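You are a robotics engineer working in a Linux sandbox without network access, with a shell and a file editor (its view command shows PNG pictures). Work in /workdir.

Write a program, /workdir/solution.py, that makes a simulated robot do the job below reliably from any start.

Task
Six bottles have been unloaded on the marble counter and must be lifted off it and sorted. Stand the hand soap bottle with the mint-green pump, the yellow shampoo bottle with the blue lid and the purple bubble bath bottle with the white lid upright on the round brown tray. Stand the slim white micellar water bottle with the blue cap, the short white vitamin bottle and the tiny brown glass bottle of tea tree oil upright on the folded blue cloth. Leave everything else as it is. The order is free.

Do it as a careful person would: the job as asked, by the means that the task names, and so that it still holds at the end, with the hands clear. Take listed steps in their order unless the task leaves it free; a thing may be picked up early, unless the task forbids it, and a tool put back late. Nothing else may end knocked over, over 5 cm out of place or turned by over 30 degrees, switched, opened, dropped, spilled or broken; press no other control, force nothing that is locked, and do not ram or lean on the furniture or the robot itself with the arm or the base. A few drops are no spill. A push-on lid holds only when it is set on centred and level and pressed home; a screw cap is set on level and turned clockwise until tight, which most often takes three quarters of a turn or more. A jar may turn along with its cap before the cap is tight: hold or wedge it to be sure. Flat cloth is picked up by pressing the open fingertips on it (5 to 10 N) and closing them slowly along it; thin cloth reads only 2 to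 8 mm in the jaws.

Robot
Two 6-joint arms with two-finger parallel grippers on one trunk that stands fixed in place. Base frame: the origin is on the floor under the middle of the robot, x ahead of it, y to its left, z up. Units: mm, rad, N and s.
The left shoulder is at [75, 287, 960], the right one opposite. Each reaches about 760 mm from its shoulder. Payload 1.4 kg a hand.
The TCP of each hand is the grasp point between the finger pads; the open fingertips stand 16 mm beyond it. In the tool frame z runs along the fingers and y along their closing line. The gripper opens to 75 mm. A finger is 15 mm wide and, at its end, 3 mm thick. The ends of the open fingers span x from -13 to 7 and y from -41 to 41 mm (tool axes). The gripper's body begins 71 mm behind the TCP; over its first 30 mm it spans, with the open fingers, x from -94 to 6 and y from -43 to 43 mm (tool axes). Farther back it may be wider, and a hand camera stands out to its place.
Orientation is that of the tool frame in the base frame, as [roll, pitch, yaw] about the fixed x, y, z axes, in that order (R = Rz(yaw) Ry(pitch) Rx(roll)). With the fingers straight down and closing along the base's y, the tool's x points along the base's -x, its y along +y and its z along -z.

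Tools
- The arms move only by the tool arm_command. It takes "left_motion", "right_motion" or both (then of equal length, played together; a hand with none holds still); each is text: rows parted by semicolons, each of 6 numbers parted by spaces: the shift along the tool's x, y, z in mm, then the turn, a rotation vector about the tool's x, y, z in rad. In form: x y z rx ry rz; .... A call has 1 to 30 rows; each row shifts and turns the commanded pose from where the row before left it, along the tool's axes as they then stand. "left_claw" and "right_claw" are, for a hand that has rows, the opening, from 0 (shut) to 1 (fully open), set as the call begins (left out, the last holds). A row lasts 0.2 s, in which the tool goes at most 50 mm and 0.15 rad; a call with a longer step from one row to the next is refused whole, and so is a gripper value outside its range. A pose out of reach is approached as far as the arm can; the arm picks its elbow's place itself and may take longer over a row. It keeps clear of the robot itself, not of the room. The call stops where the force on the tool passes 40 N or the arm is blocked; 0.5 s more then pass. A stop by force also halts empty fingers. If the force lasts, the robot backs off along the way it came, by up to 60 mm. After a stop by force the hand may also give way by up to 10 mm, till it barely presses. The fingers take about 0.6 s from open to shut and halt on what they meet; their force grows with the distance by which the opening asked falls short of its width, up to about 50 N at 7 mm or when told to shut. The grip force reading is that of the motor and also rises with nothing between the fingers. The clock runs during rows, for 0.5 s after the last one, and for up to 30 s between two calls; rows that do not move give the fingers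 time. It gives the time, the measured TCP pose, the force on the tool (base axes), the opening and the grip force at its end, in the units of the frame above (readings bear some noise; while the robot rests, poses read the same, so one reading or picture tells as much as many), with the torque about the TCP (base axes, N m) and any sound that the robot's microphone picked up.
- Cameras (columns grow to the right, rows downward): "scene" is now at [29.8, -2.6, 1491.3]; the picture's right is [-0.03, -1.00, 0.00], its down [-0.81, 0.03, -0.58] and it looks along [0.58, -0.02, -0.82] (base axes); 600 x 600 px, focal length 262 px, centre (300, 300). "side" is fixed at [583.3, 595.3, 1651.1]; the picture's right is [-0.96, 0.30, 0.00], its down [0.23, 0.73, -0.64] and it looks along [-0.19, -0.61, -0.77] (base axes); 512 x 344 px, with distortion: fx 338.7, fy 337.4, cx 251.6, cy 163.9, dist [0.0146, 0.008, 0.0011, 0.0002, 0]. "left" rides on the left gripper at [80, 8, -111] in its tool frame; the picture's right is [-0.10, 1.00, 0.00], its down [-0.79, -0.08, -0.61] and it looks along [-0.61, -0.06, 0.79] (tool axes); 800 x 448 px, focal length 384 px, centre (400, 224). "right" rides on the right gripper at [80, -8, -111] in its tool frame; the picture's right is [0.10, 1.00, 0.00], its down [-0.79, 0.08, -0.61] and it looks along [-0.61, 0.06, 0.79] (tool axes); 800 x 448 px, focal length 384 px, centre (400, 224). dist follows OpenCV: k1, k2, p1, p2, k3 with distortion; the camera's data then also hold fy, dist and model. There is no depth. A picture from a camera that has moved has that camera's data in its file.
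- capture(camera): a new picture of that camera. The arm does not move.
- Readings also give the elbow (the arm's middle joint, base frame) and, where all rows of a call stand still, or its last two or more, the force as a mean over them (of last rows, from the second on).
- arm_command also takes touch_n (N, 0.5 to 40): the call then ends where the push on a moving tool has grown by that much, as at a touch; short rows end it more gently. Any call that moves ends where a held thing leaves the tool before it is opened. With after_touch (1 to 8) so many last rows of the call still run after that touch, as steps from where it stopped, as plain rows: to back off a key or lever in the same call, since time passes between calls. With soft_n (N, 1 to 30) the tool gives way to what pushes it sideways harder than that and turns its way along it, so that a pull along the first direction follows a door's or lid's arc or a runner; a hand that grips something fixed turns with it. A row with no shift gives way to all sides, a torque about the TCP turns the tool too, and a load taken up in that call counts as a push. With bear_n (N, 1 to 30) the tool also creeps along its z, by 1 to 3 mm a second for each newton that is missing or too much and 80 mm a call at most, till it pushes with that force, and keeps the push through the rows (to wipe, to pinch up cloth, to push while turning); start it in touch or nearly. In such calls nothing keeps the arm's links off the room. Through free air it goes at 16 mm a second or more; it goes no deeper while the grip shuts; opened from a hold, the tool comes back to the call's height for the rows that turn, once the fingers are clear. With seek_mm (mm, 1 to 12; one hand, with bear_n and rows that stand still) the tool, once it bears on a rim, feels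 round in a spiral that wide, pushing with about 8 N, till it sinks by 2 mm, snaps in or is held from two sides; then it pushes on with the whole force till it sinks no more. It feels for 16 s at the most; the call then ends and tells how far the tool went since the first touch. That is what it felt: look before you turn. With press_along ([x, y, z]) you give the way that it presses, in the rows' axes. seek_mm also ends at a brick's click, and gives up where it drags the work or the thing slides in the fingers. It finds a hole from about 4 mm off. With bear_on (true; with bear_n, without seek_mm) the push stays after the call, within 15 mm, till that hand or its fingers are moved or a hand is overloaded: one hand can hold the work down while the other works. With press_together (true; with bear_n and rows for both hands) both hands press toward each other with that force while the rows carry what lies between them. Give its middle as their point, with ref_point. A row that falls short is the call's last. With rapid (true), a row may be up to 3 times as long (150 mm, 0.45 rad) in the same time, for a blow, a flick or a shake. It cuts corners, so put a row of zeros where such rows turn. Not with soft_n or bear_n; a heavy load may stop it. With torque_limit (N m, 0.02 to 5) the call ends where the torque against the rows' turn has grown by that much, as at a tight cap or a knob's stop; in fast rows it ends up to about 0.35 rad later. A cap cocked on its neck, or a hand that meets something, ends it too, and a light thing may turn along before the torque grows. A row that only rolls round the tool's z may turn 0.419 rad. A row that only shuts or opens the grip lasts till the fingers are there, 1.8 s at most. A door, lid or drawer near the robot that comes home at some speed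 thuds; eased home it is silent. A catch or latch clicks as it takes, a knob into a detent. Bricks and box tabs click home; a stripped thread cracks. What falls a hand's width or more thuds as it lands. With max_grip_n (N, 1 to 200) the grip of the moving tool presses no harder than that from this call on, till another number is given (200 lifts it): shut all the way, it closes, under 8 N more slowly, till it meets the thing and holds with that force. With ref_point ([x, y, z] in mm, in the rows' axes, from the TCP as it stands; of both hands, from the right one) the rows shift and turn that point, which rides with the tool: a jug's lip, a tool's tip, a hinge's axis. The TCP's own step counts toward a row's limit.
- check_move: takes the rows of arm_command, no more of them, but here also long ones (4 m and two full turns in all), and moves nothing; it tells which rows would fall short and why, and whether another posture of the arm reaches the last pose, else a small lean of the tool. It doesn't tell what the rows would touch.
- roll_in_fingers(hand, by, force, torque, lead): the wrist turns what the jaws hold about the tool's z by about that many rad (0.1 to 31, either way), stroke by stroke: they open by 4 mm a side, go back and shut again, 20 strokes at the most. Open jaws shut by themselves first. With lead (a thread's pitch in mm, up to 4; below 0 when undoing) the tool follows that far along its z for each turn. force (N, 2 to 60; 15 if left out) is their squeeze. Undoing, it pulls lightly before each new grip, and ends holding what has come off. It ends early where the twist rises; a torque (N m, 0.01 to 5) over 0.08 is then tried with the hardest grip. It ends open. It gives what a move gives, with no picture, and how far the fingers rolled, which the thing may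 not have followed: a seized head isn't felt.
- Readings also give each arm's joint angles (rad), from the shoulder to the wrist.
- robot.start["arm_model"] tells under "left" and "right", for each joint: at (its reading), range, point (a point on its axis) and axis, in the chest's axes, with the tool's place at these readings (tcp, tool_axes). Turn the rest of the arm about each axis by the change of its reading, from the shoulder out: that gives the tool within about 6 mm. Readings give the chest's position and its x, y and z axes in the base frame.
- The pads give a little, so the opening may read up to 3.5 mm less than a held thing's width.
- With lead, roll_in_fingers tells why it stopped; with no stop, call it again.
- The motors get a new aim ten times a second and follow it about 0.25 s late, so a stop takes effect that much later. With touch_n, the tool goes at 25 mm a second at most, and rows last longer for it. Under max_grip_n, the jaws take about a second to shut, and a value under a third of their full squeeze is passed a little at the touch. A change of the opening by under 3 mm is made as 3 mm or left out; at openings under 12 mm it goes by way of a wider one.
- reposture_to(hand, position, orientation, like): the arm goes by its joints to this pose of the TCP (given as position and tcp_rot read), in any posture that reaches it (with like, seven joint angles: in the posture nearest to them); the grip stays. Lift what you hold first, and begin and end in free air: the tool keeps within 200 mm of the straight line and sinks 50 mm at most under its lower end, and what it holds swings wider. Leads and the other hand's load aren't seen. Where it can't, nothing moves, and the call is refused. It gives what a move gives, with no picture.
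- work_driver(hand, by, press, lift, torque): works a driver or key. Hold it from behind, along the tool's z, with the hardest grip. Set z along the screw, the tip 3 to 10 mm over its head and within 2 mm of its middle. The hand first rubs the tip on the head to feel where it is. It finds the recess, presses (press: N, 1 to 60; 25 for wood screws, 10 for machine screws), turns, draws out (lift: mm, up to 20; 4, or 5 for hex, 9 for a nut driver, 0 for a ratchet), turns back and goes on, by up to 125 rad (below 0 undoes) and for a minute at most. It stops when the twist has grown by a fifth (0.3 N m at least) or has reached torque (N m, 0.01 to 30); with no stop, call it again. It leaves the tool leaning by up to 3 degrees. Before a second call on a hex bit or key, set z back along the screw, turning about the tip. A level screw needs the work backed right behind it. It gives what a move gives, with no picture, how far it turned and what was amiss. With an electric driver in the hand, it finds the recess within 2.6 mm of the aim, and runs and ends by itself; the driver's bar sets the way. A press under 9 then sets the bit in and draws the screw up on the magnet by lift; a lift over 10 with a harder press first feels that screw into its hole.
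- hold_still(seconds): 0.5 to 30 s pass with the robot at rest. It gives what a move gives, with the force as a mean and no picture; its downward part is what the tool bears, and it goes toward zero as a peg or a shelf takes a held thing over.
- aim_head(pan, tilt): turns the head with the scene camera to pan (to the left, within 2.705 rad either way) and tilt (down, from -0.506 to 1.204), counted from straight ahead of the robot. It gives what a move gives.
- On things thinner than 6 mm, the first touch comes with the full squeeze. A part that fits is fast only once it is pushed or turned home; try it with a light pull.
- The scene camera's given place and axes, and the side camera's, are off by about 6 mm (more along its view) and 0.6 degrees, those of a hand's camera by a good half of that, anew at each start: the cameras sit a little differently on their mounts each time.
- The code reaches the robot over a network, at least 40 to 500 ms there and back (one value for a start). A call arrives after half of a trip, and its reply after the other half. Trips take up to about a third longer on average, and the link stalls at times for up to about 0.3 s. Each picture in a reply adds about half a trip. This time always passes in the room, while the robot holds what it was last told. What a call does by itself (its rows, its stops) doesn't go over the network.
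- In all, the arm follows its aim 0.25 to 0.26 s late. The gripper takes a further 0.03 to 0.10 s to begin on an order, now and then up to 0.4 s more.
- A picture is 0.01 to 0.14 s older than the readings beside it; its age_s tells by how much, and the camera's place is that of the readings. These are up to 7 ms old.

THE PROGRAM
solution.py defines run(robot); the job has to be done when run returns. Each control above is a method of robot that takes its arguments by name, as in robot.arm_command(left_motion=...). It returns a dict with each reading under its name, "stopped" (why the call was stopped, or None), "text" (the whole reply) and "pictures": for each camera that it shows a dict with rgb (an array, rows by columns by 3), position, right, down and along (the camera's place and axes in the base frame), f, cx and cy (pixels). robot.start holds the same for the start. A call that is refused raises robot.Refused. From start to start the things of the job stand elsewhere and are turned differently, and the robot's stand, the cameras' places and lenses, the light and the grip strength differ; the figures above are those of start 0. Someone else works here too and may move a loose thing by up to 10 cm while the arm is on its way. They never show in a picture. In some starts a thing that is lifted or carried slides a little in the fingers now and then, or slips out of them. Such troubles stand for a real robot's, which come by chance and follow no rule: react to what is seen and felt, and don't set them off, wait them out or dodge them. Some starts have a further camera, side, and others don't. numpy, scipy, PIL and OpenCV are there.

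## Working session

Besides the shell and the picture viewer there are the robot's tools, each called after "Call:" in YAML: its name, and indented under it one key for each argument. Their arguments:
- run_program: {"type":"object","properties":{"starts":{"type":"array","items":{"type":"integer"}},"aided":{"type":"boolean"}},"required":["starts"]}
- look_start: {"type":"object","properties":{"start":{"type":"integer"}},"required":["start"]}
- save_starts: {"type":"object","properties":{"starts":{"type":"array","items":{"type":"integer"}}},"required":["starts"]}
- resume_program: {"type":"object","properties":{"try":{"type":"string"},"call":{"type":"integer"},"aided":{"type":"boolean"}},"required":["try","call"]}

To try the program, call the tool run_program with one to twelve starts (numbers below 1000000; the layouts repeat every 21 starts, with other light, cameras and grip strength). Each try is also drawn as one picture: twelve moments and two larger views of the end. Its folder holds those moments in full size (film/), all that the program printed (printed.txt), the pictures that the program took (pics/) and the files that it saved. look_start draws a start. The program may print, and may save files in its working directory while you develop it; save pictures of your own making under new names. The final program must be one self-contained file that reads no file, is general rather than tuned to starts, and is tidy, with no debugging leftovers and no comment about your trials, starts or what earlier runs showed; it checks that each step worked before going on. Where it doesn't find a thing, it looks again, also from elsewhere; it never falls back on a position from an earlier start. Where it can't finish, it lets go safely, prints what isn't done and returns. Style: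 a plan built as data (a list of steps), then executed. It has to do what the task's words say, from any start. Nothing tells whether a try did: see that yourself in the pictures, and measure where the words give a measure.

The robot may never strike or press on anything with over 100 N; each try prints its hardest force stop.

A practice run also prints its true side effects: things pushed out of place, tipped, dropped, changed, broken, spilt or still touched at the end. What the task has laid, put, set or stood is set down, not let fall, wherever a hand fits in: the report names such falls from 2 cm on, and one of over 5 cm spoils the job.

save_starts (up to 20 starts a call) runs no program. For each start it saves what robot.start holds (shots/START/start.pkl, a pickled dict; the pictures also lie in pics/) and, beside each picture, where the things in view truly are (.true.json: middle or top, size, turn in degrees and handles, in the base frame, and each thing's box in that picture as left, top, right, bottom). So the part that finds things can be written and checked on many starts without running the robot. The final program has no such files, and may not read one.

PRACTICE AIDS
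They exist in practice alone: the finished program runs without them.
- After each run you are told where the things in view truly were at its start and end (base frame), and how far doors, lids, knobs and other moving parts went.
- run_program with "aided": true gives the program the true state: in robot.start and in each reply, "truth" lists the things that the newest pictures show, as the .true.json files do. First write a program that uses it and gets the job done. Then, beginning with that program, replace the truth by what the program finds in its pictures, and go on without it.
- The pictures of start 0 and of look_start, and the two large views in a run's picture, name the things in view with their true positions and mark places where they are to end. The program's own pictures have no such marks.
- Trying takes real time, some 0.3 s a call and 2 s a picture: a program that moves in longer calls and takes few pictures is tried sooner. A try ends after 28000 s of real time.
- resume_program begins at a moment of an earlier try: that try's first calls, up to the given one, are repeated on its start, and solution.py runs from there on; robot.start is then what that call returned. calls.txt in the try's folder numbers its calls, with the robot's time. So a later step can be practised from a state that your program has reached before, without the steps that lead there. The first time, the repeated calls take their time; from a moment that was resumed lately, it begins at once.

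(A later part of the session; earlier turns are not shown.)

Call:
run_program:
  starts: [0,1,2,3,4,5]
  aided: true

```text
start 0: the program crashed; ended at 12 s after 9 calls; force stops 0; side effects: none; picture: runs/005_start0/film.png
truly, at the start (base frame, mm): hand soap bottle middle [570.0, -350.0, 867.0], turned -90.0 degrees; round tray top [630.0, -140.0, 804.0], turned -90.0 degrees; junior shampoo bottle middle [439.0, -358.0, 897.0], turned -172.0 degrees; bubble bath bottle middle [436.0, -165.0, 888.0], turned 151.0 degrees; oil dropper bottle middle [430.0, 50.0, 840.0], turned -90.0 degrees; folded cleaning cloth middle [613.0, 137.0, 810.0], turned -63.0 degrees; pill bottle middle [439.0, 168.0, 848.0], turned -32.0 degrees; micellar water bottle middle [464.0, 378.0, 866.0], turned 175.0 degrees; junior shampoo bottle flip lid middle [439.0, -358.0, 1000.0], turned to -0.0 degrees (shut 0.0, open 150.0); lid middle [430.0, 50.0, 874.0], turned -90.0 degrees; lid middle [439.0, 168.0, 890.0], turned -32.0 degrees; basin downlight switch middle [440.0, -598.0, 1200.0], turned to 5.0 degrees (shut -5.0, open 5.0); bubble bath bottle flip lid middle [436.0, -165.0, 980.0], turned to -0.0 degrees (shut 0.0, open 150.0); soap pump middle [569.0, -348.0, 976.0], slid to -0.0 (shut 0.0, open 12.0); pump collar middle [570.0, -350.0, 879.0], turned -90.0 degrees; right towel ring middle [298.0, -490.0, 657.0], turned to 0.0 degrees (shut 0.0, open 90.0)
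truly, at the end (base frame, mm): hand soap bottle middle [570.0, -350.0, 867.0], turned -90.0 degrees; round tray top [630.0, -140.0, 804.0], turned -90.0 degrees; junior shampoo bottle middle [439.0, -358.0, 897.0], turned -172.0 degrees; bubble bath bottle middle [436.0, -165.0, 888.0], turned 151.0 degrees; oil dropper bottle middle [430.0, 50.0, 840.0], turned -90.0 degrees; folded cleaning cloth middle [613.0, 137.0, 810.0], turned -63.0 degrees; pill bottle middle [439.0, 168.0, 848.0], turned -32.0 degrees; micellar water bottle middle [464.0, 378.0, 866.0], turned 175.0 degrees; junior shampoo bottle flip lid middle [439.0, -358.0, 1000.0], turned to -0.0 degrees (shut 0.0, open 150.0); bubble bath bottle flip lid middle [436.0, -165.0, 980.0], turned to -0.0 degrees (shut 0.0, open 150.0); lid middle [464.0, 378.0, 927.0], turned 175.0 degrees; soap pump middle [569.0, -348.0, 976.0], slid to -0.0 (shut 0.0, open 12.0); pump collar middle [570.0, -350.0, 879.0], turned -90.0 degrees; lid middle [439.0, 168.0, 890.0], turned -32.0 degrees; lid middle [430.0, 50.0, 874.0], turned -90.0 degrees; right towel ring middle [298.0, -490.0, 657.0], turned to 0.0 degrees (shut 0.0, open 90.0)
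truly, parts that move: junior shampoo bottle flip lid turns from 0 (shut) to 150 (open) degrees: -0 at the start, -0 to -0 on the way, -0 at the end; basin downlight switch turns from -5 (shut) to 5 (open) degrees: 5 at the start, 5 to 5 on the way, 5 at the end; bubble bath bottle flip lid turns from 0 (shut) to 150 (open) degrees: -0 at the start, -0 to -0 on the way, -0 at the end; soap pump slides from 0 (shut) to 12 (open) mm: -0 at the start, -0 to -0 on the way, -0 at the end; right towel ring turns from 0 (shut) to 90 (open) degrees: 0 at the start, 0 to 0 on the way, 0 at the end
Traceback (most recent call last):
  File "solution.py", line 509, in run
    try: main(S)
         ~~~~^^^
  File "solution.py", line 533, in main
    b=BOTTLES[n]; sp=standing_places(GOALS[b.goal],b.side,foot(b.goal))
                                                          ~~~~^^^^^^^^
  File "solution.py", line 515, in foot
    t=S.T[TN[n]]; return np.array([*t['centre'][:2],t['foot_top_z'][0]])
      ~~~^^^^^^^
KeyError: 'round tray'

start 1: the program ran to its end; ended at 281 s after 263 calls; force stops 0; side effects: none; picture: runs/005_start1/film.png
truly, at the start (base frame, mm): hand soap bottle middle [570.0, -400.0, 867.0], turned -90.0 degrees; round tray top [630.0, -190.0, 804.0], turned -90.0 degrees; junior shampoo bottle middle [430.0, -372.0, 897.0], turned 98.0 degrees; bubble bath bottle middle [424.0, -177.0, 888.0], turned 121.0 degrees; oil dropper bottle middle [430.0, 0.0, 840.0], turned -90.0 degrees; folded cleaning cloth middle [620.0, 70.0, 810.0], turned -90.0 degrees; pill bottle middle [417.0, 201.0, 848.0], turned -67.0 degrees; micellar water bottle middle [563.0, 308.0, 866.0], turned 67.0 degrees; junior shampoo bottle flip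 lid middle [430.0, -372.0, 1000.0], turned to -0.0 degrees (shut 0.0, open 150.0); lid middle [417.0, 201.0, 890.0], turned -67.0 degrees; lid middle [430.0, 0.0, 874.0], turned -90.0 degrees; basin downlight switch middle [440.0, -648.0, 1200.0], turned to 5.0 degrees (shut -5.0, open 5.0); bubble bath bottle flip lid middle [424.0, -177.0, 980.0], turned to -0.0 degrees (shut 0.0, open 150.0); soap pump middle [569.0, -398.0, 976.0], slid to -0.0 (shut 0.0, open 12.0); pump collar middle [570.0, -400.0, 879.0], turned -90.0 degrees; right towel ring middle [298.0, -540.0, 657.0], turned to 0.0 degrees (shut 0.0, open 90.0)
truly, at the end (base frame, mm): hand soap bottle middle [574.0, -204.0, 871.0], turned -67.0 degrees; round tray top [630.0, -190.0, 804.0], turned -90.0 degrees; junior shampoo bottle middle [678.0, -240.0, 901.0], turned 115.0 degrees; bubble bath bottle middle [656.0, -133.0, 892.0], turned 118.0 degrees; oil dropper bottle middle [626.0, 24.0, 860.0], turned -55.0 degrees; folded cleaning cloth middle [621.0, 70.0, 810.0], turned -90.0 degrees; pill bottle middle [658.0, 96.0, 868.0], turned -69.0 degrees; micellar water bottle middle [572.0, 91.0, 887.0], turned 44.0 degrees; soap pump middle [573.0, -202.0, 980.0], slid to -0.0 (shut 0.0, open 12.0); pump collar middle [574.0, -204.0, 883.0], turned -67.0 degrees; basin downlight switch middle [440.0, -648.0, 1200.0], turned to 5.0 degrees (shut -5.0, open 5.0); junior shampoo bottle flip lid middle [678.0, -240.0, 1004.0], turned to -0.0 degrees (shut 0.0, open 150.0); bubble bath bottle flip lid middle [657.0, -133.0, 984.0], turned to -0.0 degrees (shut 0.0, open 150.0); round tray middle [630.0, -190.0, 812.0], turned -90.0 degrees
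truly, parts that move: junior shampoo bottle flip lid turns from 0 (shut) to 150 (open) degrees: -0 at the start, -0 to -0 on the way, -0 at the end; basin downlight switch turns from -5 (shut) to 5 (open) degrees: 5 at the start, 5 to 5 on the way, 5 at the end; bubble bath bottle flip lid turns from 0 (shut) to 150 (open) degrees: -0 at the start, -0 to -0 on the way, -0 at the end; soap pump slides from 0 (shut) to 12 (open) mm: -0 at the start, -0 to -0 on the way, -0 at the end; right towel ring turns from 0 (shut) to 90 (open) degrees: 0 at the start, 0 to 0 on the way, 0 at the end; top drawer unit drawer slides from 0 (shut) to 333 (open) mm: 0 at the start, 0 to 0 on the way, 0 at the end
.1 25.7/-4.2/-0.0 23.0/-4.5/0.1 19.9/-4.4/-0.1 14.9/-2.4/-0.0 13.1/-3.6/-0.1 10.4/-3.9/-0.1 6.6/-3.1/-0.0 4.2/-3.7/-0.0 1.9/-4.4/-0.2 2.1/-7.6/-0.8
    177 down tilt 2 foot 804.0 rel [  0.7   0.1 -20.6] miss [-3.2 -0.6 -7.6 -0.3  0.8  0.1] open 62.5
    179 unloaded tilt 2 foot 804.0 rel [  1.1   0.7 -19.6] miss [-2.8 -0.   0.  -0.3  0.5  0.1] open 62.5
    182 open tilt 0 foot 804.0 rel [  3.2  -2.  -19.1] miss [-1.7  0.3  1.5 -0.1  0.1  0.2] open 74.6
== oil gap 11.8 grasp [430.   0. 834.   0.  52.] place [627.2  24.4 854.   20.   52. ] 1 0.1
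    200 at tilt 0 foot 800.0 rel [ 1.  -0.2  7.1] miss [ 1.  -0.2  1.1 -0.2 -0.1  0.1] open 73.7
    202 shut tilt 1 foot 800.0 rel [ 2.  -0.3  8.2] miss [ 1.  -1.3  2.2 -0.4 -0.6  0.1] open 30.6
    loaded [ 1.3 -0.4  1.8 -0.4 -0.5  0.1]
    205 lift tilt 1 foot 838.0 rel [ 2.1 -0.2  7.4] miss [ 2.1 -2.2  7.4 -0.5 -0.5  0. ] open 30.6
    209 carry tilt 2 foot 852.0 rel [-0.6 -2.8  9. ] miss [ 1.6  2.6 -6.   0.5  0.5  0.8] open 30.6
     28.3/-5.1/-0.2 27.6/-7.4/-0.6 23.1/-5.9/-0.5 19.6/-5.4/-0.4 16.1/-4.9/-0.4 13.4/-5.2/-0.4 10.9/-5.7/-0.4 7.4/-5.2/-0.3 6.1/-6.9/-0.5
    221 down tilt 2 foot 826.0 rel [-0.7 -1.6  8.1] miss [-1.5  0.8 -6.9  0.1  0.5 -0.1] open 30.6
    223 unloaded tilt 2 foot 821.0 rel [-0.4 -2.   8.1] miss [ 1.8 -0.6  4.  -0.2 -0.4  0.1] open 30.6
    226 open tilt 0 foot 820.0 rel [ 0.8 -0.5  7. ] miss [ 2.  -0.1  3.9 -0.2 -0.4  0.1] open 54.6
== micellar gap 22.0 grasp [563. 308. 866.   0.  48.] place [578.4  87.4 886.    0.   48. ] 1 0.0
    239 at tilt 0 foot 800.0 rel [-1.  -0.1 -0.3] miss [-1.  -0.1 -0.3  0.   0.1  0.2] open 75.0
    241 shut tilt 0 foot 800.0 rel [-0.6 -0.2  0.5] miss [-0.6 -0.2 -0.5  0.  -0.2 -0.1] open 44.4
    loaded [-2.6  1.  -0.6 -0.1 -0.1 -0. ]
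    244 lift tilt 1 foot 833.0 rel [-1.2 -1.  -0.8] miss [ 1.8 -1.   9.2 -0.  -0.9 -0.3] open 44.4
    248 carry tilt 1 foot 845.0 rel [ 0.1  0.9 -0.5] miss [ 0.5 -0.7 -2.5  0.4  0.6 -0.1] open 44.4
     24.7/-4.2/-0.4 24.4/-6.9/-0.6 23.1/-8.6/-0.6
    254 down tilt 1 foot 842.0 rel [-0.1  0.  -1.6] miss [-1.7  0.4 -8.6  0.2  0.5 -0.1] open 44.4
    256 unloaded tilt 1 foot 834.0 rel [-0.4 -0.2 -0.8] miss [ 5.  -2.8  6.8 -0.4 -1.1 -0.2] open 44.4
    259 open tilt 0 foot 820.0 rel [ -3.4   2.  -16.7] miss [ 3.  -1.6  4.9 -0.1 -0.6  0.1] open 69.5
soap [ 574. -204.  804.] 0 58
shampoo [ 678. -240.  804.] 0 69
bubble [ 656. -133.  804.] 0 63
micellar [572.  91. 820.] 0 53
vitamin [658.  96. 820.] 0 45
oil [626.  24. 820.] 0 46

start 2: the program crashed; ended at 13 s after 9 calls; force stops 0; side effects: none; picture: runs/005_start2/film.png
truly, at the start (base frame, mm): hand soap bottle middle [570.0, -350.0, 867.0], turned -90.0 degrees; round tray top [630.0, -140.0, 804.0], turned -90.0 degrees; junior shampoo bottle middle [383.0, -238.0, 897.0], turned 13.0 degrees; bubble bath bottle middle [406.0, -50.0, 888.0], turned 178.0 degrees; oil dropper bottle middle [430.0, 50.0, 840.0], turned -90.0 degrees; folded cleaning cloth middle [624.0, 144.0, 810.0], turned 18.0 degrees; pill bottle middle [400.0, 167.0, 848.0], turned 86.0 degrees; micellar water bottle middle [448.0, 279.0, 866.0], turned -138.0 degrees; lid middle [400.0, 167.0, 890.0], turned 86.0 degrees; lid middle [430.0, 50.0, 874.0], turned -90.0 degrees; lid middle [448.0, 279.0, 927.0], turned -138.0 degrees; bubble bath bottle flip lid middle [406.0, -50.0, 980.0], turned to -0.0 degrees (shut 0.0, open 150.0); junior shampoo bottle flip lid middle [383.0, -238.0, 1000.0], turned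 to -0.0 degrees (shut 0.0, open 150.0); basin downlight switch middle [440.0, -598.0, 1200.0], turned to 5.0 degrees (shut -5.0, open 5.0); soap pump middle [569.0, -348.0, 976.0], slid to -0.0 (shut 0.0, open 12.0); pump collar middle [570.0, -350.0, 879.0], turned -90.0 degrees
truly, at the end (base frame, mm): hand soap bottle middle [570.0, -350.0, 867.0], turned -90.0 degrees; round tray top [630.0, -140.0, 804.0], turned -90.0 degrees; junior shampoo bottle middle [383.0, -238.0, 897.0], turned 13.0 degrees; bubble bath bottle middle [406.0, -50.0, 888.0], turned 178.0 degrees; oil dropper bottle middle [430.0, 50.0, 840.0], turned -90.0 degrees; folded cleaning cloth middle [624.0, 144.0, 810.0], turned 18.0 degrees; pill bottle middle [400.0, 167.0, 848.0], turned 86.0 degrees; micellar water bottle middle [448.0, 279.0, 866.0], turned -138.0 degrees; junior shampoo bottle flip lid middle [383.0, -238.0, 1000.0], turned to -0.0 degrees (shut 0.0, open 150.0); soap pump middle [569.0, -348.0, 976.0], slid to -0.0 (shut 0.0, open 12.0); lid middle [448.0, 279.0, 927.0], turned -138.0 degrees; pump collar middle [570.0, -350.0, 879.0], turned -90.0 degrees; bubble bath bottle flip lid middle [406.0, -50.0, 980.0], turned to -0.0 degrees (shut 0.0, open 150.0); basin downlight switch middle [440.0, -598.0, 1200.0], turned to 5.0 degrees (shut -5.0, open 5.0); lid middle [400.0, 167.0, 890.0], turned 86.0 degrees; lid middle [430.0, 50.0, 874.0], turned -90.0 degrees
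truly, parts that move: bubble bath bottle flip lid turns from 0 (shut) to 150 (open) degrees: -0 at the start, -0 to -0 on the way, -0 at the end; junior shampoo bottle flip lid turns from 0 (shut) to 150 (open) degrees: -0 at the start, -0 to -0 on the way, -0 at the end; basin downlight switch turns from -5 (shut) to 5 (open) degrees: 5 at the start, 5 to 5 on the way, 5 at the end; soap pump slides from 0 (shut) to 12 (open) mm: -0 at the start, -0 to -0 on the way, -0 at the end; right towel ring turns from 0 (shut) to 90 (open) degrees: 0 at the start, 0 to 0 on the way, 0 at the end
Traceback (most recent call last):
  File "solution.py", line 509, in run
    try: main(S)
         ~~~~^^^
  File "solution.py", line 533, in main
    b=BOTTLES[n]; sp=standing_places(GOALS[b.goal],b.side,foot(b.goal))
                                                          ~~~~^^^^^^^^
  File "solution.py", line 515, in foot
    t=S.T[TN[n]]; return np.array([*t['centre'][:2],t['foot_top_z'][0]])
      ~~~^^^^^^^
KeyError: 'round tray'

start 3: the program crashed; ended at 12 s after 9 calls; force stops 0; side effects: none; picture: runs/005_start3/film.png
truly, at the start (base frame, mm): hand soap bottle middle [620.0, -300.0, 867.0], turned -90.0 degrees; round tray top [680.0, -90.0, 804.0], turned -90.0 degrees; junior shampoo bottle middle [535.0, -334.0, 897.0], turned -93.0 degrees; bubble bath bottle middle [456.0, -77.0, 888.0], turned -64.0 degrees; oil dropper bottle middle [480.0, 100.0, 840.0], turned -90.0 degrees; folded cleaning cloth middle [689.0, 177.0, 810.0], turned 7.0 degrees; pill bottle middle [475.0, 217.0, 848.0], turned 93.0 degrees; micellar water bottle middle [603.0, 482.0, 866.0], turned 71.0 degrees; lid middle [475.0, 217.0, 890.0], turned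 93.0 degrees; lid middle [480.0, 100.0, 874.0], turned -90.0 degrees; room lights switch middle [404.0, -548.0, 1200.0], turned to 5.0 degrees (shut -5.0, open 5.0); bubble bath bottle flip lid middle [456.0, -77.0, 980.0], turned to -0.0 degrees (shut 0.0, open 150.0); junior shampoo bottle flip lid middle [535.0, -334.0, 1000.0], turned to -0.0 degrees (shut 0.0, open 150.0); basin downlight switch middle [490.0, -548.0, 1200.0], turned to 5.0 degrees (shut -5.0, open 5.0); right towel ring middle [348.0, -440.0, 657.0], turned to 0.0 degrees (shut 0.0, open 90.0); soap pump middle [619.0, -298.0, 976.0], slid to -0.0 (shut 0.0, open 12.0)
truly, at the end (base frame, mm): hand soap bottle middle [620.0, -300.0, 867.0], turned -90.0 degrees; round tray top [680.0, -90.0, 804.0], turned -90.0 degrees; junior shampoo bottle middle [535.0, -334.0, 897.0], turned -93.0 degrees; bubble bath bottle middle [456.0, -77.0, 888.0], turned -64.0 degrees; oil dropper bottle middle [480.0, 100.0, 840.0], turned -90.0 degrees; folded cleaning cloth middle [689.0, 177.0, 810.0], turned 7.0 degrees; pill bottle middle [475.0, 217.0, 848.0], turned 93.0 degrees; micellar water bottle middle [603.0, 482.0, 866.0], turned 71.0 degrees; junior shampoo bottle flip lid middle [535.0, -334.0, 1000.0], turned to -0.0 degrees (shut 0.0, open 150.0); room lights switch middle [404.0, -548.0, 1200.0], turned to 5.0 degrees (shut -5.0, open 5.0); bubble bath bottle flip lid middle [456.0, -77.0, 980.0], turned to -0.0 degrees (shut 0.0, open 150.0); basin downlight switch middle [490.0, -548.0, 1200.0], turned to 5.0 degrees (shut -5.0, open 5.0); soap pump middle [619.0, -298.0, 976.0], slid to -0.0 (shut 0.0, open 12.0); pump collar middle [620.0, -300.0, 879.0], turned -90.0 degrees; lid middle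 [603.0, 482.0, 927.0], turned 71.0 degrees; lid middle [475.0, 217.0, 890.0], turned 93.0 degrees
truly, parts that move: room lights switch turns from -5 (shut) to 5 (open) degrees: 5 at the start, 5 to 5 on the way, 5 at the end; bubble bath bottle flip lid turns from 0 (shut) to 150 (open) degrees: -0 at the start, -0 to -0 on the way, -0 at the end; junior shampoo bottle flip lid turns from 0 (shut) to 150 (open) degrees: -0 at the start, -0 to -0 on the way, -0 at the end; basin downlight switch turns from -5 (shut) to 5 (open) degrees: 5 at the start, 5 to 5 on the way, 5 at the end; right towel ring turns from 0 (shut) to 90 (open) degrees: 0 at the start, 0 to 0 on the way, 0 at the end; soap pump slides from 0 (shut) to 12 (open) mm: -0 at the start, -0 to -0 on the way, -0 at the end
Traceback (most recent call last):
  File "solution.py", line 509, in run
    try: main(S)
         ~~~~^^^
  File "solution.py", line 533, in main
    b=BOTTLES[n]; sp=standing_places(GOALS[b.goal],b.side,foot(b.goal))
                                                          ~~~~^^^^^^^^
  File "solution.py", line 515, in foot
    t=S.T[TN[n]]; return np.array([*t['centre'][:2],t['foot_top_z'][0]])
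      ~~~^^^^^^^
KeyError: 'round tray'

start 4: the program ran to its end; ended at 301 s after 265 calls; force stops 0; side effects: none; picture: runs/005_start4/film.png
truly, at the start (base frame, mm): hand soap bottle middle [570.0, -400.0, 867.0], turned -90.0 degrees; round tray top [630.0, -190.0, 804.0], turned -90.0 degrees; junior shampoo bottle middle [404.0, -417.0, 897.0], turned -127.0 degrees; bubble bath bottle middle [432.0, -258.0, 888.0], turned 47.0 degrees; oil dropper bottle middle [430.0, 0.0, 840.0], turned -90.0 degrees; folded cleaning cloth middle [641.0, 166.0, 810.0], turned -13.0 degrees; pill bottle middle [401.0, 143.0, 848.0], turned -91.0 degrees; micellar water bottle middle [488.0, 210.0, 866.0], turned -105.0 degrees; junior shampoo bottle flip lid middle [404.0, -417.0, 1000.0], turned to -0.0 degrees (shut 0.0, open 150.0); lid middle [401.0, 143.0, 890.0], turned -91.0 degrees; lid middle [430.0, 0.0, 874.0], turned -90.0 degrees; lid middle [488.0, 210.0, 927.0], turned -105.0 degrees; bubble bath bottle flip lid middle [432.0, -258.0, 980.0], turned to -0.0 degrees (shut 0.0, open 150.0); basin downlight switch middle [440.0, -648.0, 1200.0], turned to 5.0 degrees (shut -5.0, open 5.0); soap pump middle [569.0, -398.0, 976.0], slid to -0.0 (shut 0.0, open 12.0); pump collar middle [570.0, -400.0, 879.0], turned -90.0 degrees
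truly, at the end (base frame, mm): hand soap bottle middle [573.0, -200.0, 871.0], turned -68.0 degrees; round tray top [630.0, -190.0, 804.0], turned -90.0 degrees; junior shampoo bottle middle [675.0, -236.0, 901.0], turned -102.0 degrees; bubble bath bottle middle [655.0, -132.0, 892.0], turned 56.0 degrees; oil dropper bottle middle [654.0, 125.0, 860.0], turned -49.0 degrees; folded cleaning cloth middle [643.0, 166.0, 810.0], turned -14.0 degrees; pill bottle middle [604.0, 176.0, 868.0], turned -81.0 degrees; micellar water bottle middle [672.0, 203.0, 887.0], turned -84.0 degrees; soap pump middle [572.0, -199.0, 980.0], slid to -0.0 (shut 0.0, open 12.0); pump collar middle [573.0, -200.0, 883.0], turned -68.0 degrees; basin downlight switch middle [440.0, -648.0, 1200.0], turned to 5.0 degrees (shut -5.0, open 5.0); junior shampoo bottle flip lid middle [675.0, -236.0, 1004.0], turned to -0.0 degrees (shut 0.0, open 150.0); bubble bath bottle flip lid middle [655.0, -132.0, 984.0], turned to -0.0 degrees (shut 0.0, open 150.0); round tray middle [630.0, -190.0, 812.0], turned -90.0 degrees; lid middle [604.0, 176.0, 911.0], turned -81.0 degrees
truly, parts that move: junior shampoo bottle flip lid turns from 0 (shut) to 150 (open) degrees: -0 at the start, -0 to -0 on the way, -0 at the end; bubble bath bottle flip lid turns from 0 (shut) to 150 (open) degrees: -0 at the start, -0 to 0.2 on the way, -0 at the end; basin downlight switch turns from -5 (shut) to 5 (open) degrees: 5 at the start, 5 to 5 on the way, 5 at the end; soap pump slides from 0 (shut) to 12 (open) mm: -0 at the start, -0 to -0 on the way, -0 at the end; right towel ring turns from 0 (shut) to 90 (open) degrees: 0 at the start, 0 to 0 on the way, 0 at the end; top drawer unit drawer slides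 from 0 (shut) to 333 (open) mm: 0 at the start, 0 to 0 on the way, 0 at the end; room lights switch turns from -5 (shut) to 5 (open) degrees: 5 at the start, 5 to 5 on the way, 5 at the end
2
     19.0/-0.7/0.2 19.4/-4.1/-0.0 16.4/-4.1/0.1 12.9/-3.6/0.2 9.9/-3.6/-0.0 6.3/-3.0/0.1 4.4/-4.1/-0.0 3.2/-5.9/-0.3 2.8/-8.5/-0.7
    181 down tilt 1 foot 820.0 rel [-1.6  3.4 -4.5] miss [-2.2  1.  -8.5  0.2  0.7 -0. ] open 43.2
    183 unloaded tilt 1 foot 820.0 rel [-1.6  0.9 -4.9] miss [-2.2 -0.5 -1.4  0.1  0.7 -0.1] open 43.2
    186 open tilt 1 foot 820.0 rel [-1.2  2.  -4.7] miss [-1.8 -0.4 -1.2  0.1  0.6 -0.1] open 70.2
== oil gap 15.8 grasp [430.   0. 834.  10.  50.] place [656.5 122.  854.   30.   50. ] 2 0.1
    199 at tilt 0 foot 800.0 rel [-0.5  1.1  5.3] miss [-0.5  1.1 -0.7  0.   0.1  0.1] open 75.1
    201 shut tilt 0 foot 800.0 rel [4.1 8.9 5.5] miss [-0.9  0.9 -0.5  0.1  0.1  0.1] open 31.0
    loaded [-1.   0.8 -0.9  0.1  0.1  0.1]
    204 lift tilt 1 foot 834.0 rel [4.2 8.6 4.3] miss [ 2.2 -2.4  7.3 -0.6 -0.5  0. ] open 31.0
    207 carry tilt 1 foot 848.0 rel [0.8 1.9 4.9] miss [ 2.3  2.9 -6.1  0.7  0.6  0.6] open 31.0
     22.4/-1.9/-0.0 20.5/-3.0/-0.0 20.2/-5.7/-0.2 16.4/-4.9/-0.1 15.1/-6.6/-0.3
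    215 down tilt 1 foot 835.0 rel [0.  1.5 5.4] miss [-1.5  0.5 -6.6  0.2  0.4 -0.1] open 31.0
    217 unloaded tilt 1 foot 828.0 rel [-0.1  2.5  4.8] miss [ 2.4 -0.5  5.4 -0.  -0.5  0.2] open 31.0
    220 open tilt 0 foot 820.0 rel [-0.2  2.  -3.3] miss [ 2.3 -1.   5.3 -0.  -0.5  0.2] open 53.9
== vitamin gap 22.0 grasp [401. 143. 848.   0.  46.] place [598.2 176.3 868.    0.   46. ] 1 0.0
    235 at tilt 0 foot 800.0 rel [ 0.2 -0.2 -0.5] miss [ 0.2 -0.2 -0.5  0.   0.1  0. ] open 75.1
    237 shut tilt 0 foot 800.0 rel [ 3.2  6.4 -0.5] miss [ 0.2  0.4 -0.5  0.1  0.1  0.1] open 50.8
    loaded [-1.4  1.9 -2.   0.1  0.3  0.2]
    240 lift tilt 1 foot 834.0 rel [ 2.3  4.4 -1.7] miss [ 1.3 -0.6  7.3 -0.2 -0.6  0. ] open 50.8
    243 carry tilt 0 foot 846.0 rel [ 1.1 -0.2 -2.6] miss [ 2.3  3.1 -4.6  0.1  0.6  0.7] open 50.8
     22.1/-1.6/-0.1 18.7/-1.2/-0.0 18.1/-3.6/-0.5 16.1/-4.6/-0.5 13.4/-4.9/-0.5 10.2/-4.7/-0.4 6.3/-3.8/-0.2 3.3/-3.8/-0.2 1.8/-5.3/-0.5 1.7/-8.2/-0.7
    256 down tilt 0 foot 820.0 rel [ 1.3  0.  -2.2] miss [-4.5  0.3 -8.2  0.1  0.7 -0. ] open 50.8
    258 unloaded tilt 1 foot 820.0 rel [ 1.1  1.3 -2.2] miss [-3.7  0.6 -1.   0.2  0.9  0.2] open 50.8
    261 open tilt 0 foot 820.0 rel [6.2 0.1 0.2] miss [ 0.4  0.4  1.4 -0.1 -0.1  0.1] open 73.7
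soap [ 573. -200.  804.] 0 58
shampoo [ 675. -236.  804.] 0 64
bubble [ 655. -132.  804.] 0 63
micellar [672. 203. 820.] 0 47
vitamin [604. 176. 820.] 0 40
oil [654. 125. 820.] 0 42

start 5: the program crashed; ended at 14 s after 9 calls; force stops 0; side effects: none; picture: runs/005_start5/film.png
truly, at the start (base frame, mm): hand soap bottle middle [570.0, -300.0, 867.0], turned -90.0 degrees; round tray top [630.0, -90.0, 804.0], turned -90.0 degrees; junior shampoo bottle middle [441.0, -279.0, 897.0], turned -19.0 degrees; bubble bath bottle middle [437.0, 27.0, 888.0], turned -77.0 degrees; oil dropper bottle middle [430.0, 100.0, 840.0], turned -90.0 degrees; folded cleaning cloth middle [627.0, 170.0, 810.0], turned -94.0 degrees; pill bottle middle [400.0, 177.0, 848.0], turned 49.0 degrees; micellar water bottle middle [569.0, 336.0, 866.0], turned 51.0 degrees; lid middle [400.0, 177.0, 890.0], turned 49.0 degrees; bubble bath bottle flip lid middle [437.0, 27.0, 980.0], turned to -0.0 degrees (shut 0.0, open 150.0); lid middle [430.0, 100.0, 874.0], turned -90.0 degrees; room lights switch middle [354.0, -548.0, 1200.0], turned to 5.0 degrees (shut -5.0, open 5.0); junior shampoo bottle flip lid middle [441.0, -279.0, 1000.0], turned to -0.0 degrees (shut 0.0, open 150.0); basin downlight switch middle [440.0, -548.0, 1200.0], turned to 5.0 degrees (shut -5.0, open 5.0); soap pump middle [569.0, -298.0, 976.0], slid to -0.0 (shut 0.0, open 12.0); lid middle [569.0, 336.0, 927.0], turned 51.0 degrees
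truly, at the end (base frame, mm): hand soap bottle middle [570.0, -300.0, 867.0], turned -90.0 degrees; round tray top [630.0, -90.0, 804.0], turned -90.0 degrees; junior shampoo bottle middle [441.0, -279.0, 897.0], turned -19.0 degrees; bubble bath bottle middle [437.0, 27.0, 888.0], turned -77.0 degrees; oil dropper bottle middle [430.0, 100.0, 840.0], turned -90.0 degrees; folded cleaning cloth middle [627.0, 170.0, 810.0], turned -94.0 degrees; pill bottle middle [400.0, 177.0, 848.0], turned 49.0 degrees; micellar water bottle middle [569.0, 336.0, 866.0], turned 51.0 degrees; junior shampoo bottle flip lid middle [441.0, -279.0, 1000.0], turned to -0.0 degrees (shut 0.0, open 150.0); room lights switch middle [354.0, -548.0, 1200.0], turned to 5.0 degrees (shut -5.0, open 5.0); soap pump middle [569.0, -298.0, 976.0], slid to -0.0 (shut 0.0, open 12.0); basin downlight switch middle [440.0, -548.0, 1200.0], turned to 5.0 degrees (shut -5.0, open 5.0); pump collar middle [570.0, -300.0, 879.0], turned -90.0 degrees; lid middle [569.0, 336.0, 927.0], turned 51.0 degrees; lid middle [400.0, 177.0, 890.0], turned 49.0 degrees; bubble bath bottle flip lid middle [437.0, 27.0, 980.0], turned to -0.0 degrees (shut 0.0, open 150.0)
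truly, parts that move: bubble bath bottle flip lid turns from 0 (shut) to 150 (open) degrees: -0 at the start, -0 to -0 on the way, -0 at the end; room lights switch turns from -5 (shut) to 5 (open) degrees: 5 at the start, 5 to 5 on the way, 5 at the end; junior shampoo bottle flip lid turns from 0 (shut) to 150 (open) degrees: -0 at the start, -0 to -0 on the way, -0 at the end; basin downlight switch turns from -5 (shut) to 5 (open) degrees: 5 at the start, 5 to 5 on the way, 5 at the end; soap pump slides from 0 (shut) to 12 (open) mm: -0 at the start, -0 to -0 on the way, -0 at the end; right towel ring turns from 0 (shut) to 90 (open) degrees: 0 at the start, 0 to 0 on the way, 0 at the end
Traceback (most recent call last):
  File "solution.py", line 509, in run
    try: main(S)
         ~~~~^^^
  File "solution.py", line 533, in main
    b=BOTTLES[n]; sp=standing_places(GOALS[b.goal],b.side,foot(b.goal))
                                                          ~~~~^^^^^^^^
  File "solution.py", line 515, in foot
    t=S.T[TN[n]]; return np.array([*t['centre'][:2],t['foot_top_z'][0]])
      ~~~^^^^^^^
KeyError: 'round tray'
```

```bash
cd /workdir && ls && ls runs && wc -l src/*.py exp3.py && cat src/00_head.py src/10_things.py src/20_kin.py
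```

```text
exp2.py
exp3.py
kin.py
pics
rect.py
runs
sheet.py
shots
solution.py
src
start0
t_plan.py
tab.py
tags.py
v
003_start0
004_start0
005_start0
005_start1
005_start2
005_start3
005_start4
005_start5
    9 src/00_head.py
   56 src/10_things.py
   96 src/20_kin.py
  128 src/30_arm.py
  198 src/40_plan.py
   83 exp3.py
  570 total
"""Sort six bottles from a counter onto a round tray and a folded cloth."""

import itertools
from dataclasses import dataclass, field

import cv2
import numpy as np
from scipy.spatial.transform import Rotation

# --------------------------------------------------------------------------
# The things of the job (mm, N, rad)
# --------------------------------------------------------------------------

COUNTER_Z = 800.0
UP = np.array([0.0, 0.0, 1.0])


@dataclass(frozen=True)
class Bottle:
    name: str
    side: str
    goal: str
    weight: float
    grip_z: float
    grip_width: float
    min_pitch: float
    outline: tuple

    @property
    def height(self):
        return self.outline[-1][0]

    @property
    def radius(self):
        return max(ring[1] for ring in self.outline)


BOTTLES = {b.name: b for b in (
    Bottle('soap', 'right', 'tray', 3.2, 86, 64, 66,
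           ((0, 32, 32), (100, 32, 32), (122, 21, 21), (149, 21, 21), (150, 12, 12), (180, 12, 12), (181, 37, 37), (193, 37, 37))),
    Bottle('shampoo', 'right', 'tray', 3.4, 187, 39, 50,
           ((0, 38, 22), (142, 38, 22), (176, 19.5, 19.5), (205, 19.5, 19.5))),
    Bottle('bubble', 'right', 'tray', 2.8, 169, 38, 50,
           ((0, 34, 21), (120, 34, 21), (158, 19, 19), (186, 19, 19))),
    Bottle('micellar', 'left', 'cloth', 1.7, 66, 48, 48,
           ((0, 24, 24), (88, 24, 24), (112, 13.5, 13.5), (136, 13.5, 13.5))),
    Bottle('vitamin', 'left', 'cloth', 1.8, 48, 52, 46,
           ((0, 26, 26), (60, 26, 26), (74, 22, 22), (99, 22, 22))),
    Bottle('oil', 'left', 'cloth', 0.6, 34, 32, 42,
           ((0, 16, 16), (42, 16, 16), (56, 12, 12), (83, 12, 12))),
)}


@dataclass(frozen=True)
class Goal:
    name: str
    floor: float      # height of the surface that the bottles stand on
    rim: float        # height that a carried bottle has to clear
    radius: float     # of the circle round its outline
    spread: float     # distance of the three standing places from its middle


GOALS = {g.name: g for g in (Goal('tray', 4, 24, 139, 62), Goal('cloth', 20, 21, 116, 46))}


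# --------------------------------------------------------------------------
# Arm geometry
#
# A stance is [x, y, z, swing, pitch]: the grasp point, the hand's heading
# counted from the line out of the arm's base, and its lean from straight
# down. The jaws close level in every stance.
# --------------------------------------------------------------------------

ARM_BASE = {'left': np.array([60.0, 300.0]), 'right': np.array([60.0, -300.0])}
SHOULDER_Z, SHOULDER_OUT = 960.0, 20.0
UPPER_ARM, FOREARM, ELBOW_STRAIGHT = 264.0, 252.2, 3.382
WRIST_LINK, HAND_LENGTH, HAND_OFFSET = 74.0, 166.3, 44.0
STIFFNESS = np.array([80.0, 80.0, 80.0, 10.0, 10.0, 10.0]) * 1000   # N mm / rad


def unit(v):
    return v / np.linalg.norm(v, axis=-1, keepdims=True)


def dot(a, b):
    return np.sum(a * b, axis=-1)


def turn(rotvec):
    return Rotation.from_rotvec(rotvec).as_matrix()


def rotvec_of(matrix):
    return Rotation.from_matrix(matrix).as_rotvec()


def level(angle):
    """The horizontal unit vector(s) with this heading."""
    return np.stack([np.cos(angle), np.sin(angle), np.zeros_like(angle)], -1)


def polar(side, point):
    """Heading and distance of a point, seen from an arm's base."""
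    d = np.asarray(point)[..., :2] - ARM_BASE[side]
    return np.arctan2(d[..., 1], d[..., 0]), np.hypot(d[..., 0], d[..., 1])


def stance_at(side, heading, distance, z, pitch, swing=0.0):
    return np.array([*(ARM_BASE[side] + distance * level(heading)[:2]), z, swing, pitch])


def shifted(side, stance, ahead=0.0, up=0.0):
    """The stance moved along the hand's heading and upward, without turning."""
    heading = polar(side, stance)[0] + stance[3]
    point = stance[:3] + ahead * level(heading) + up * UP
    return np.array([*point, heading - polar(side, point)[0], stance[4]])


def tool_axes(side, stances):
    ahead = level(polar(side, stances)[0] + stances[..., 3])
    cos, sin = np.cos(stances[..., 4:]), np.sin(stances[..., 4:])
    return np.stack([-cos * ahead - sin * UP, np.cross(UP, ahead), sin * ahead - cos * UP], -1)


def posture(side, points, axes):
    """For tool poses: whether they are in reach, and the joints' places and axes."""
    x, z = axes[..., 0], axes[..., 2]
    hand = points - HAND_LENGTH * z - HAND_OFFSET * x
    out = level(polar(side, hand)[0])
    across = np.cross(UP, out)
    link = unit(z - dot(z, across)[..., None] * across)
    wrist = hand - WRIST_LINK * link
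    shoulder = np.array([*ARM_BASE[side], SHOULDER_Z]) + SHOULDER_OUT * out
    ahead, above = dot(wrist - shoulder, out), (wrist - shoulder)[..., 2]
    span = np.hypot(ahead, above)

    def corner(a, b, opposite):
        return np.arccos(np.clip((a * a + b * b - opposite ** 2) / (2 * a * b), -1, 1))

    lean = np.pi / 2 - np.arctan2(above, ahead) - corner(UPPER_ARM, span, FOREARM)
    bend = ELBOW_STRAIGHT - corner(UPPER_ARM, FOREARM, span)
    nod = np.pi / 2 - np.arctan2(link[..., 2], dot(link, out)) - lean - bend
    elbow = shoulder + UPPER_ARM * (np.sin(lean)[..., None] * out + np.cos(lean)[..., None] * UP)
    in_reach = (span < UPPER_ARM + FOREARM - 8) & (bend < 2.98) & (lean > -1.3) & (np.abs(nod) < 1.45)
    pivots = np.stack([shoulder - SHOULDER_OUT * out, shoulder, elbow, wrist, hand, hand], -2)
    hinges = np.stack([UP + 0 * out, across, across, across, np.cross(link, across), z], -2)
    return in_reach, pivots, hinges


def reachable(side, stances):
    return posture(side, stances[..., :3], tool_axes(side, stances))[0]


def sag(side, point, axes, weight):
    """Shift and turn of the tool by which the soft joints give under a load."""
    _, pivots, hinges = posture(side, point, axes)
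    swept = np.cross(hinges, point - pivots)
    give = -weight * swept[:, 2] / STIFFNESS
    return give @ swept, give @ hinges
```

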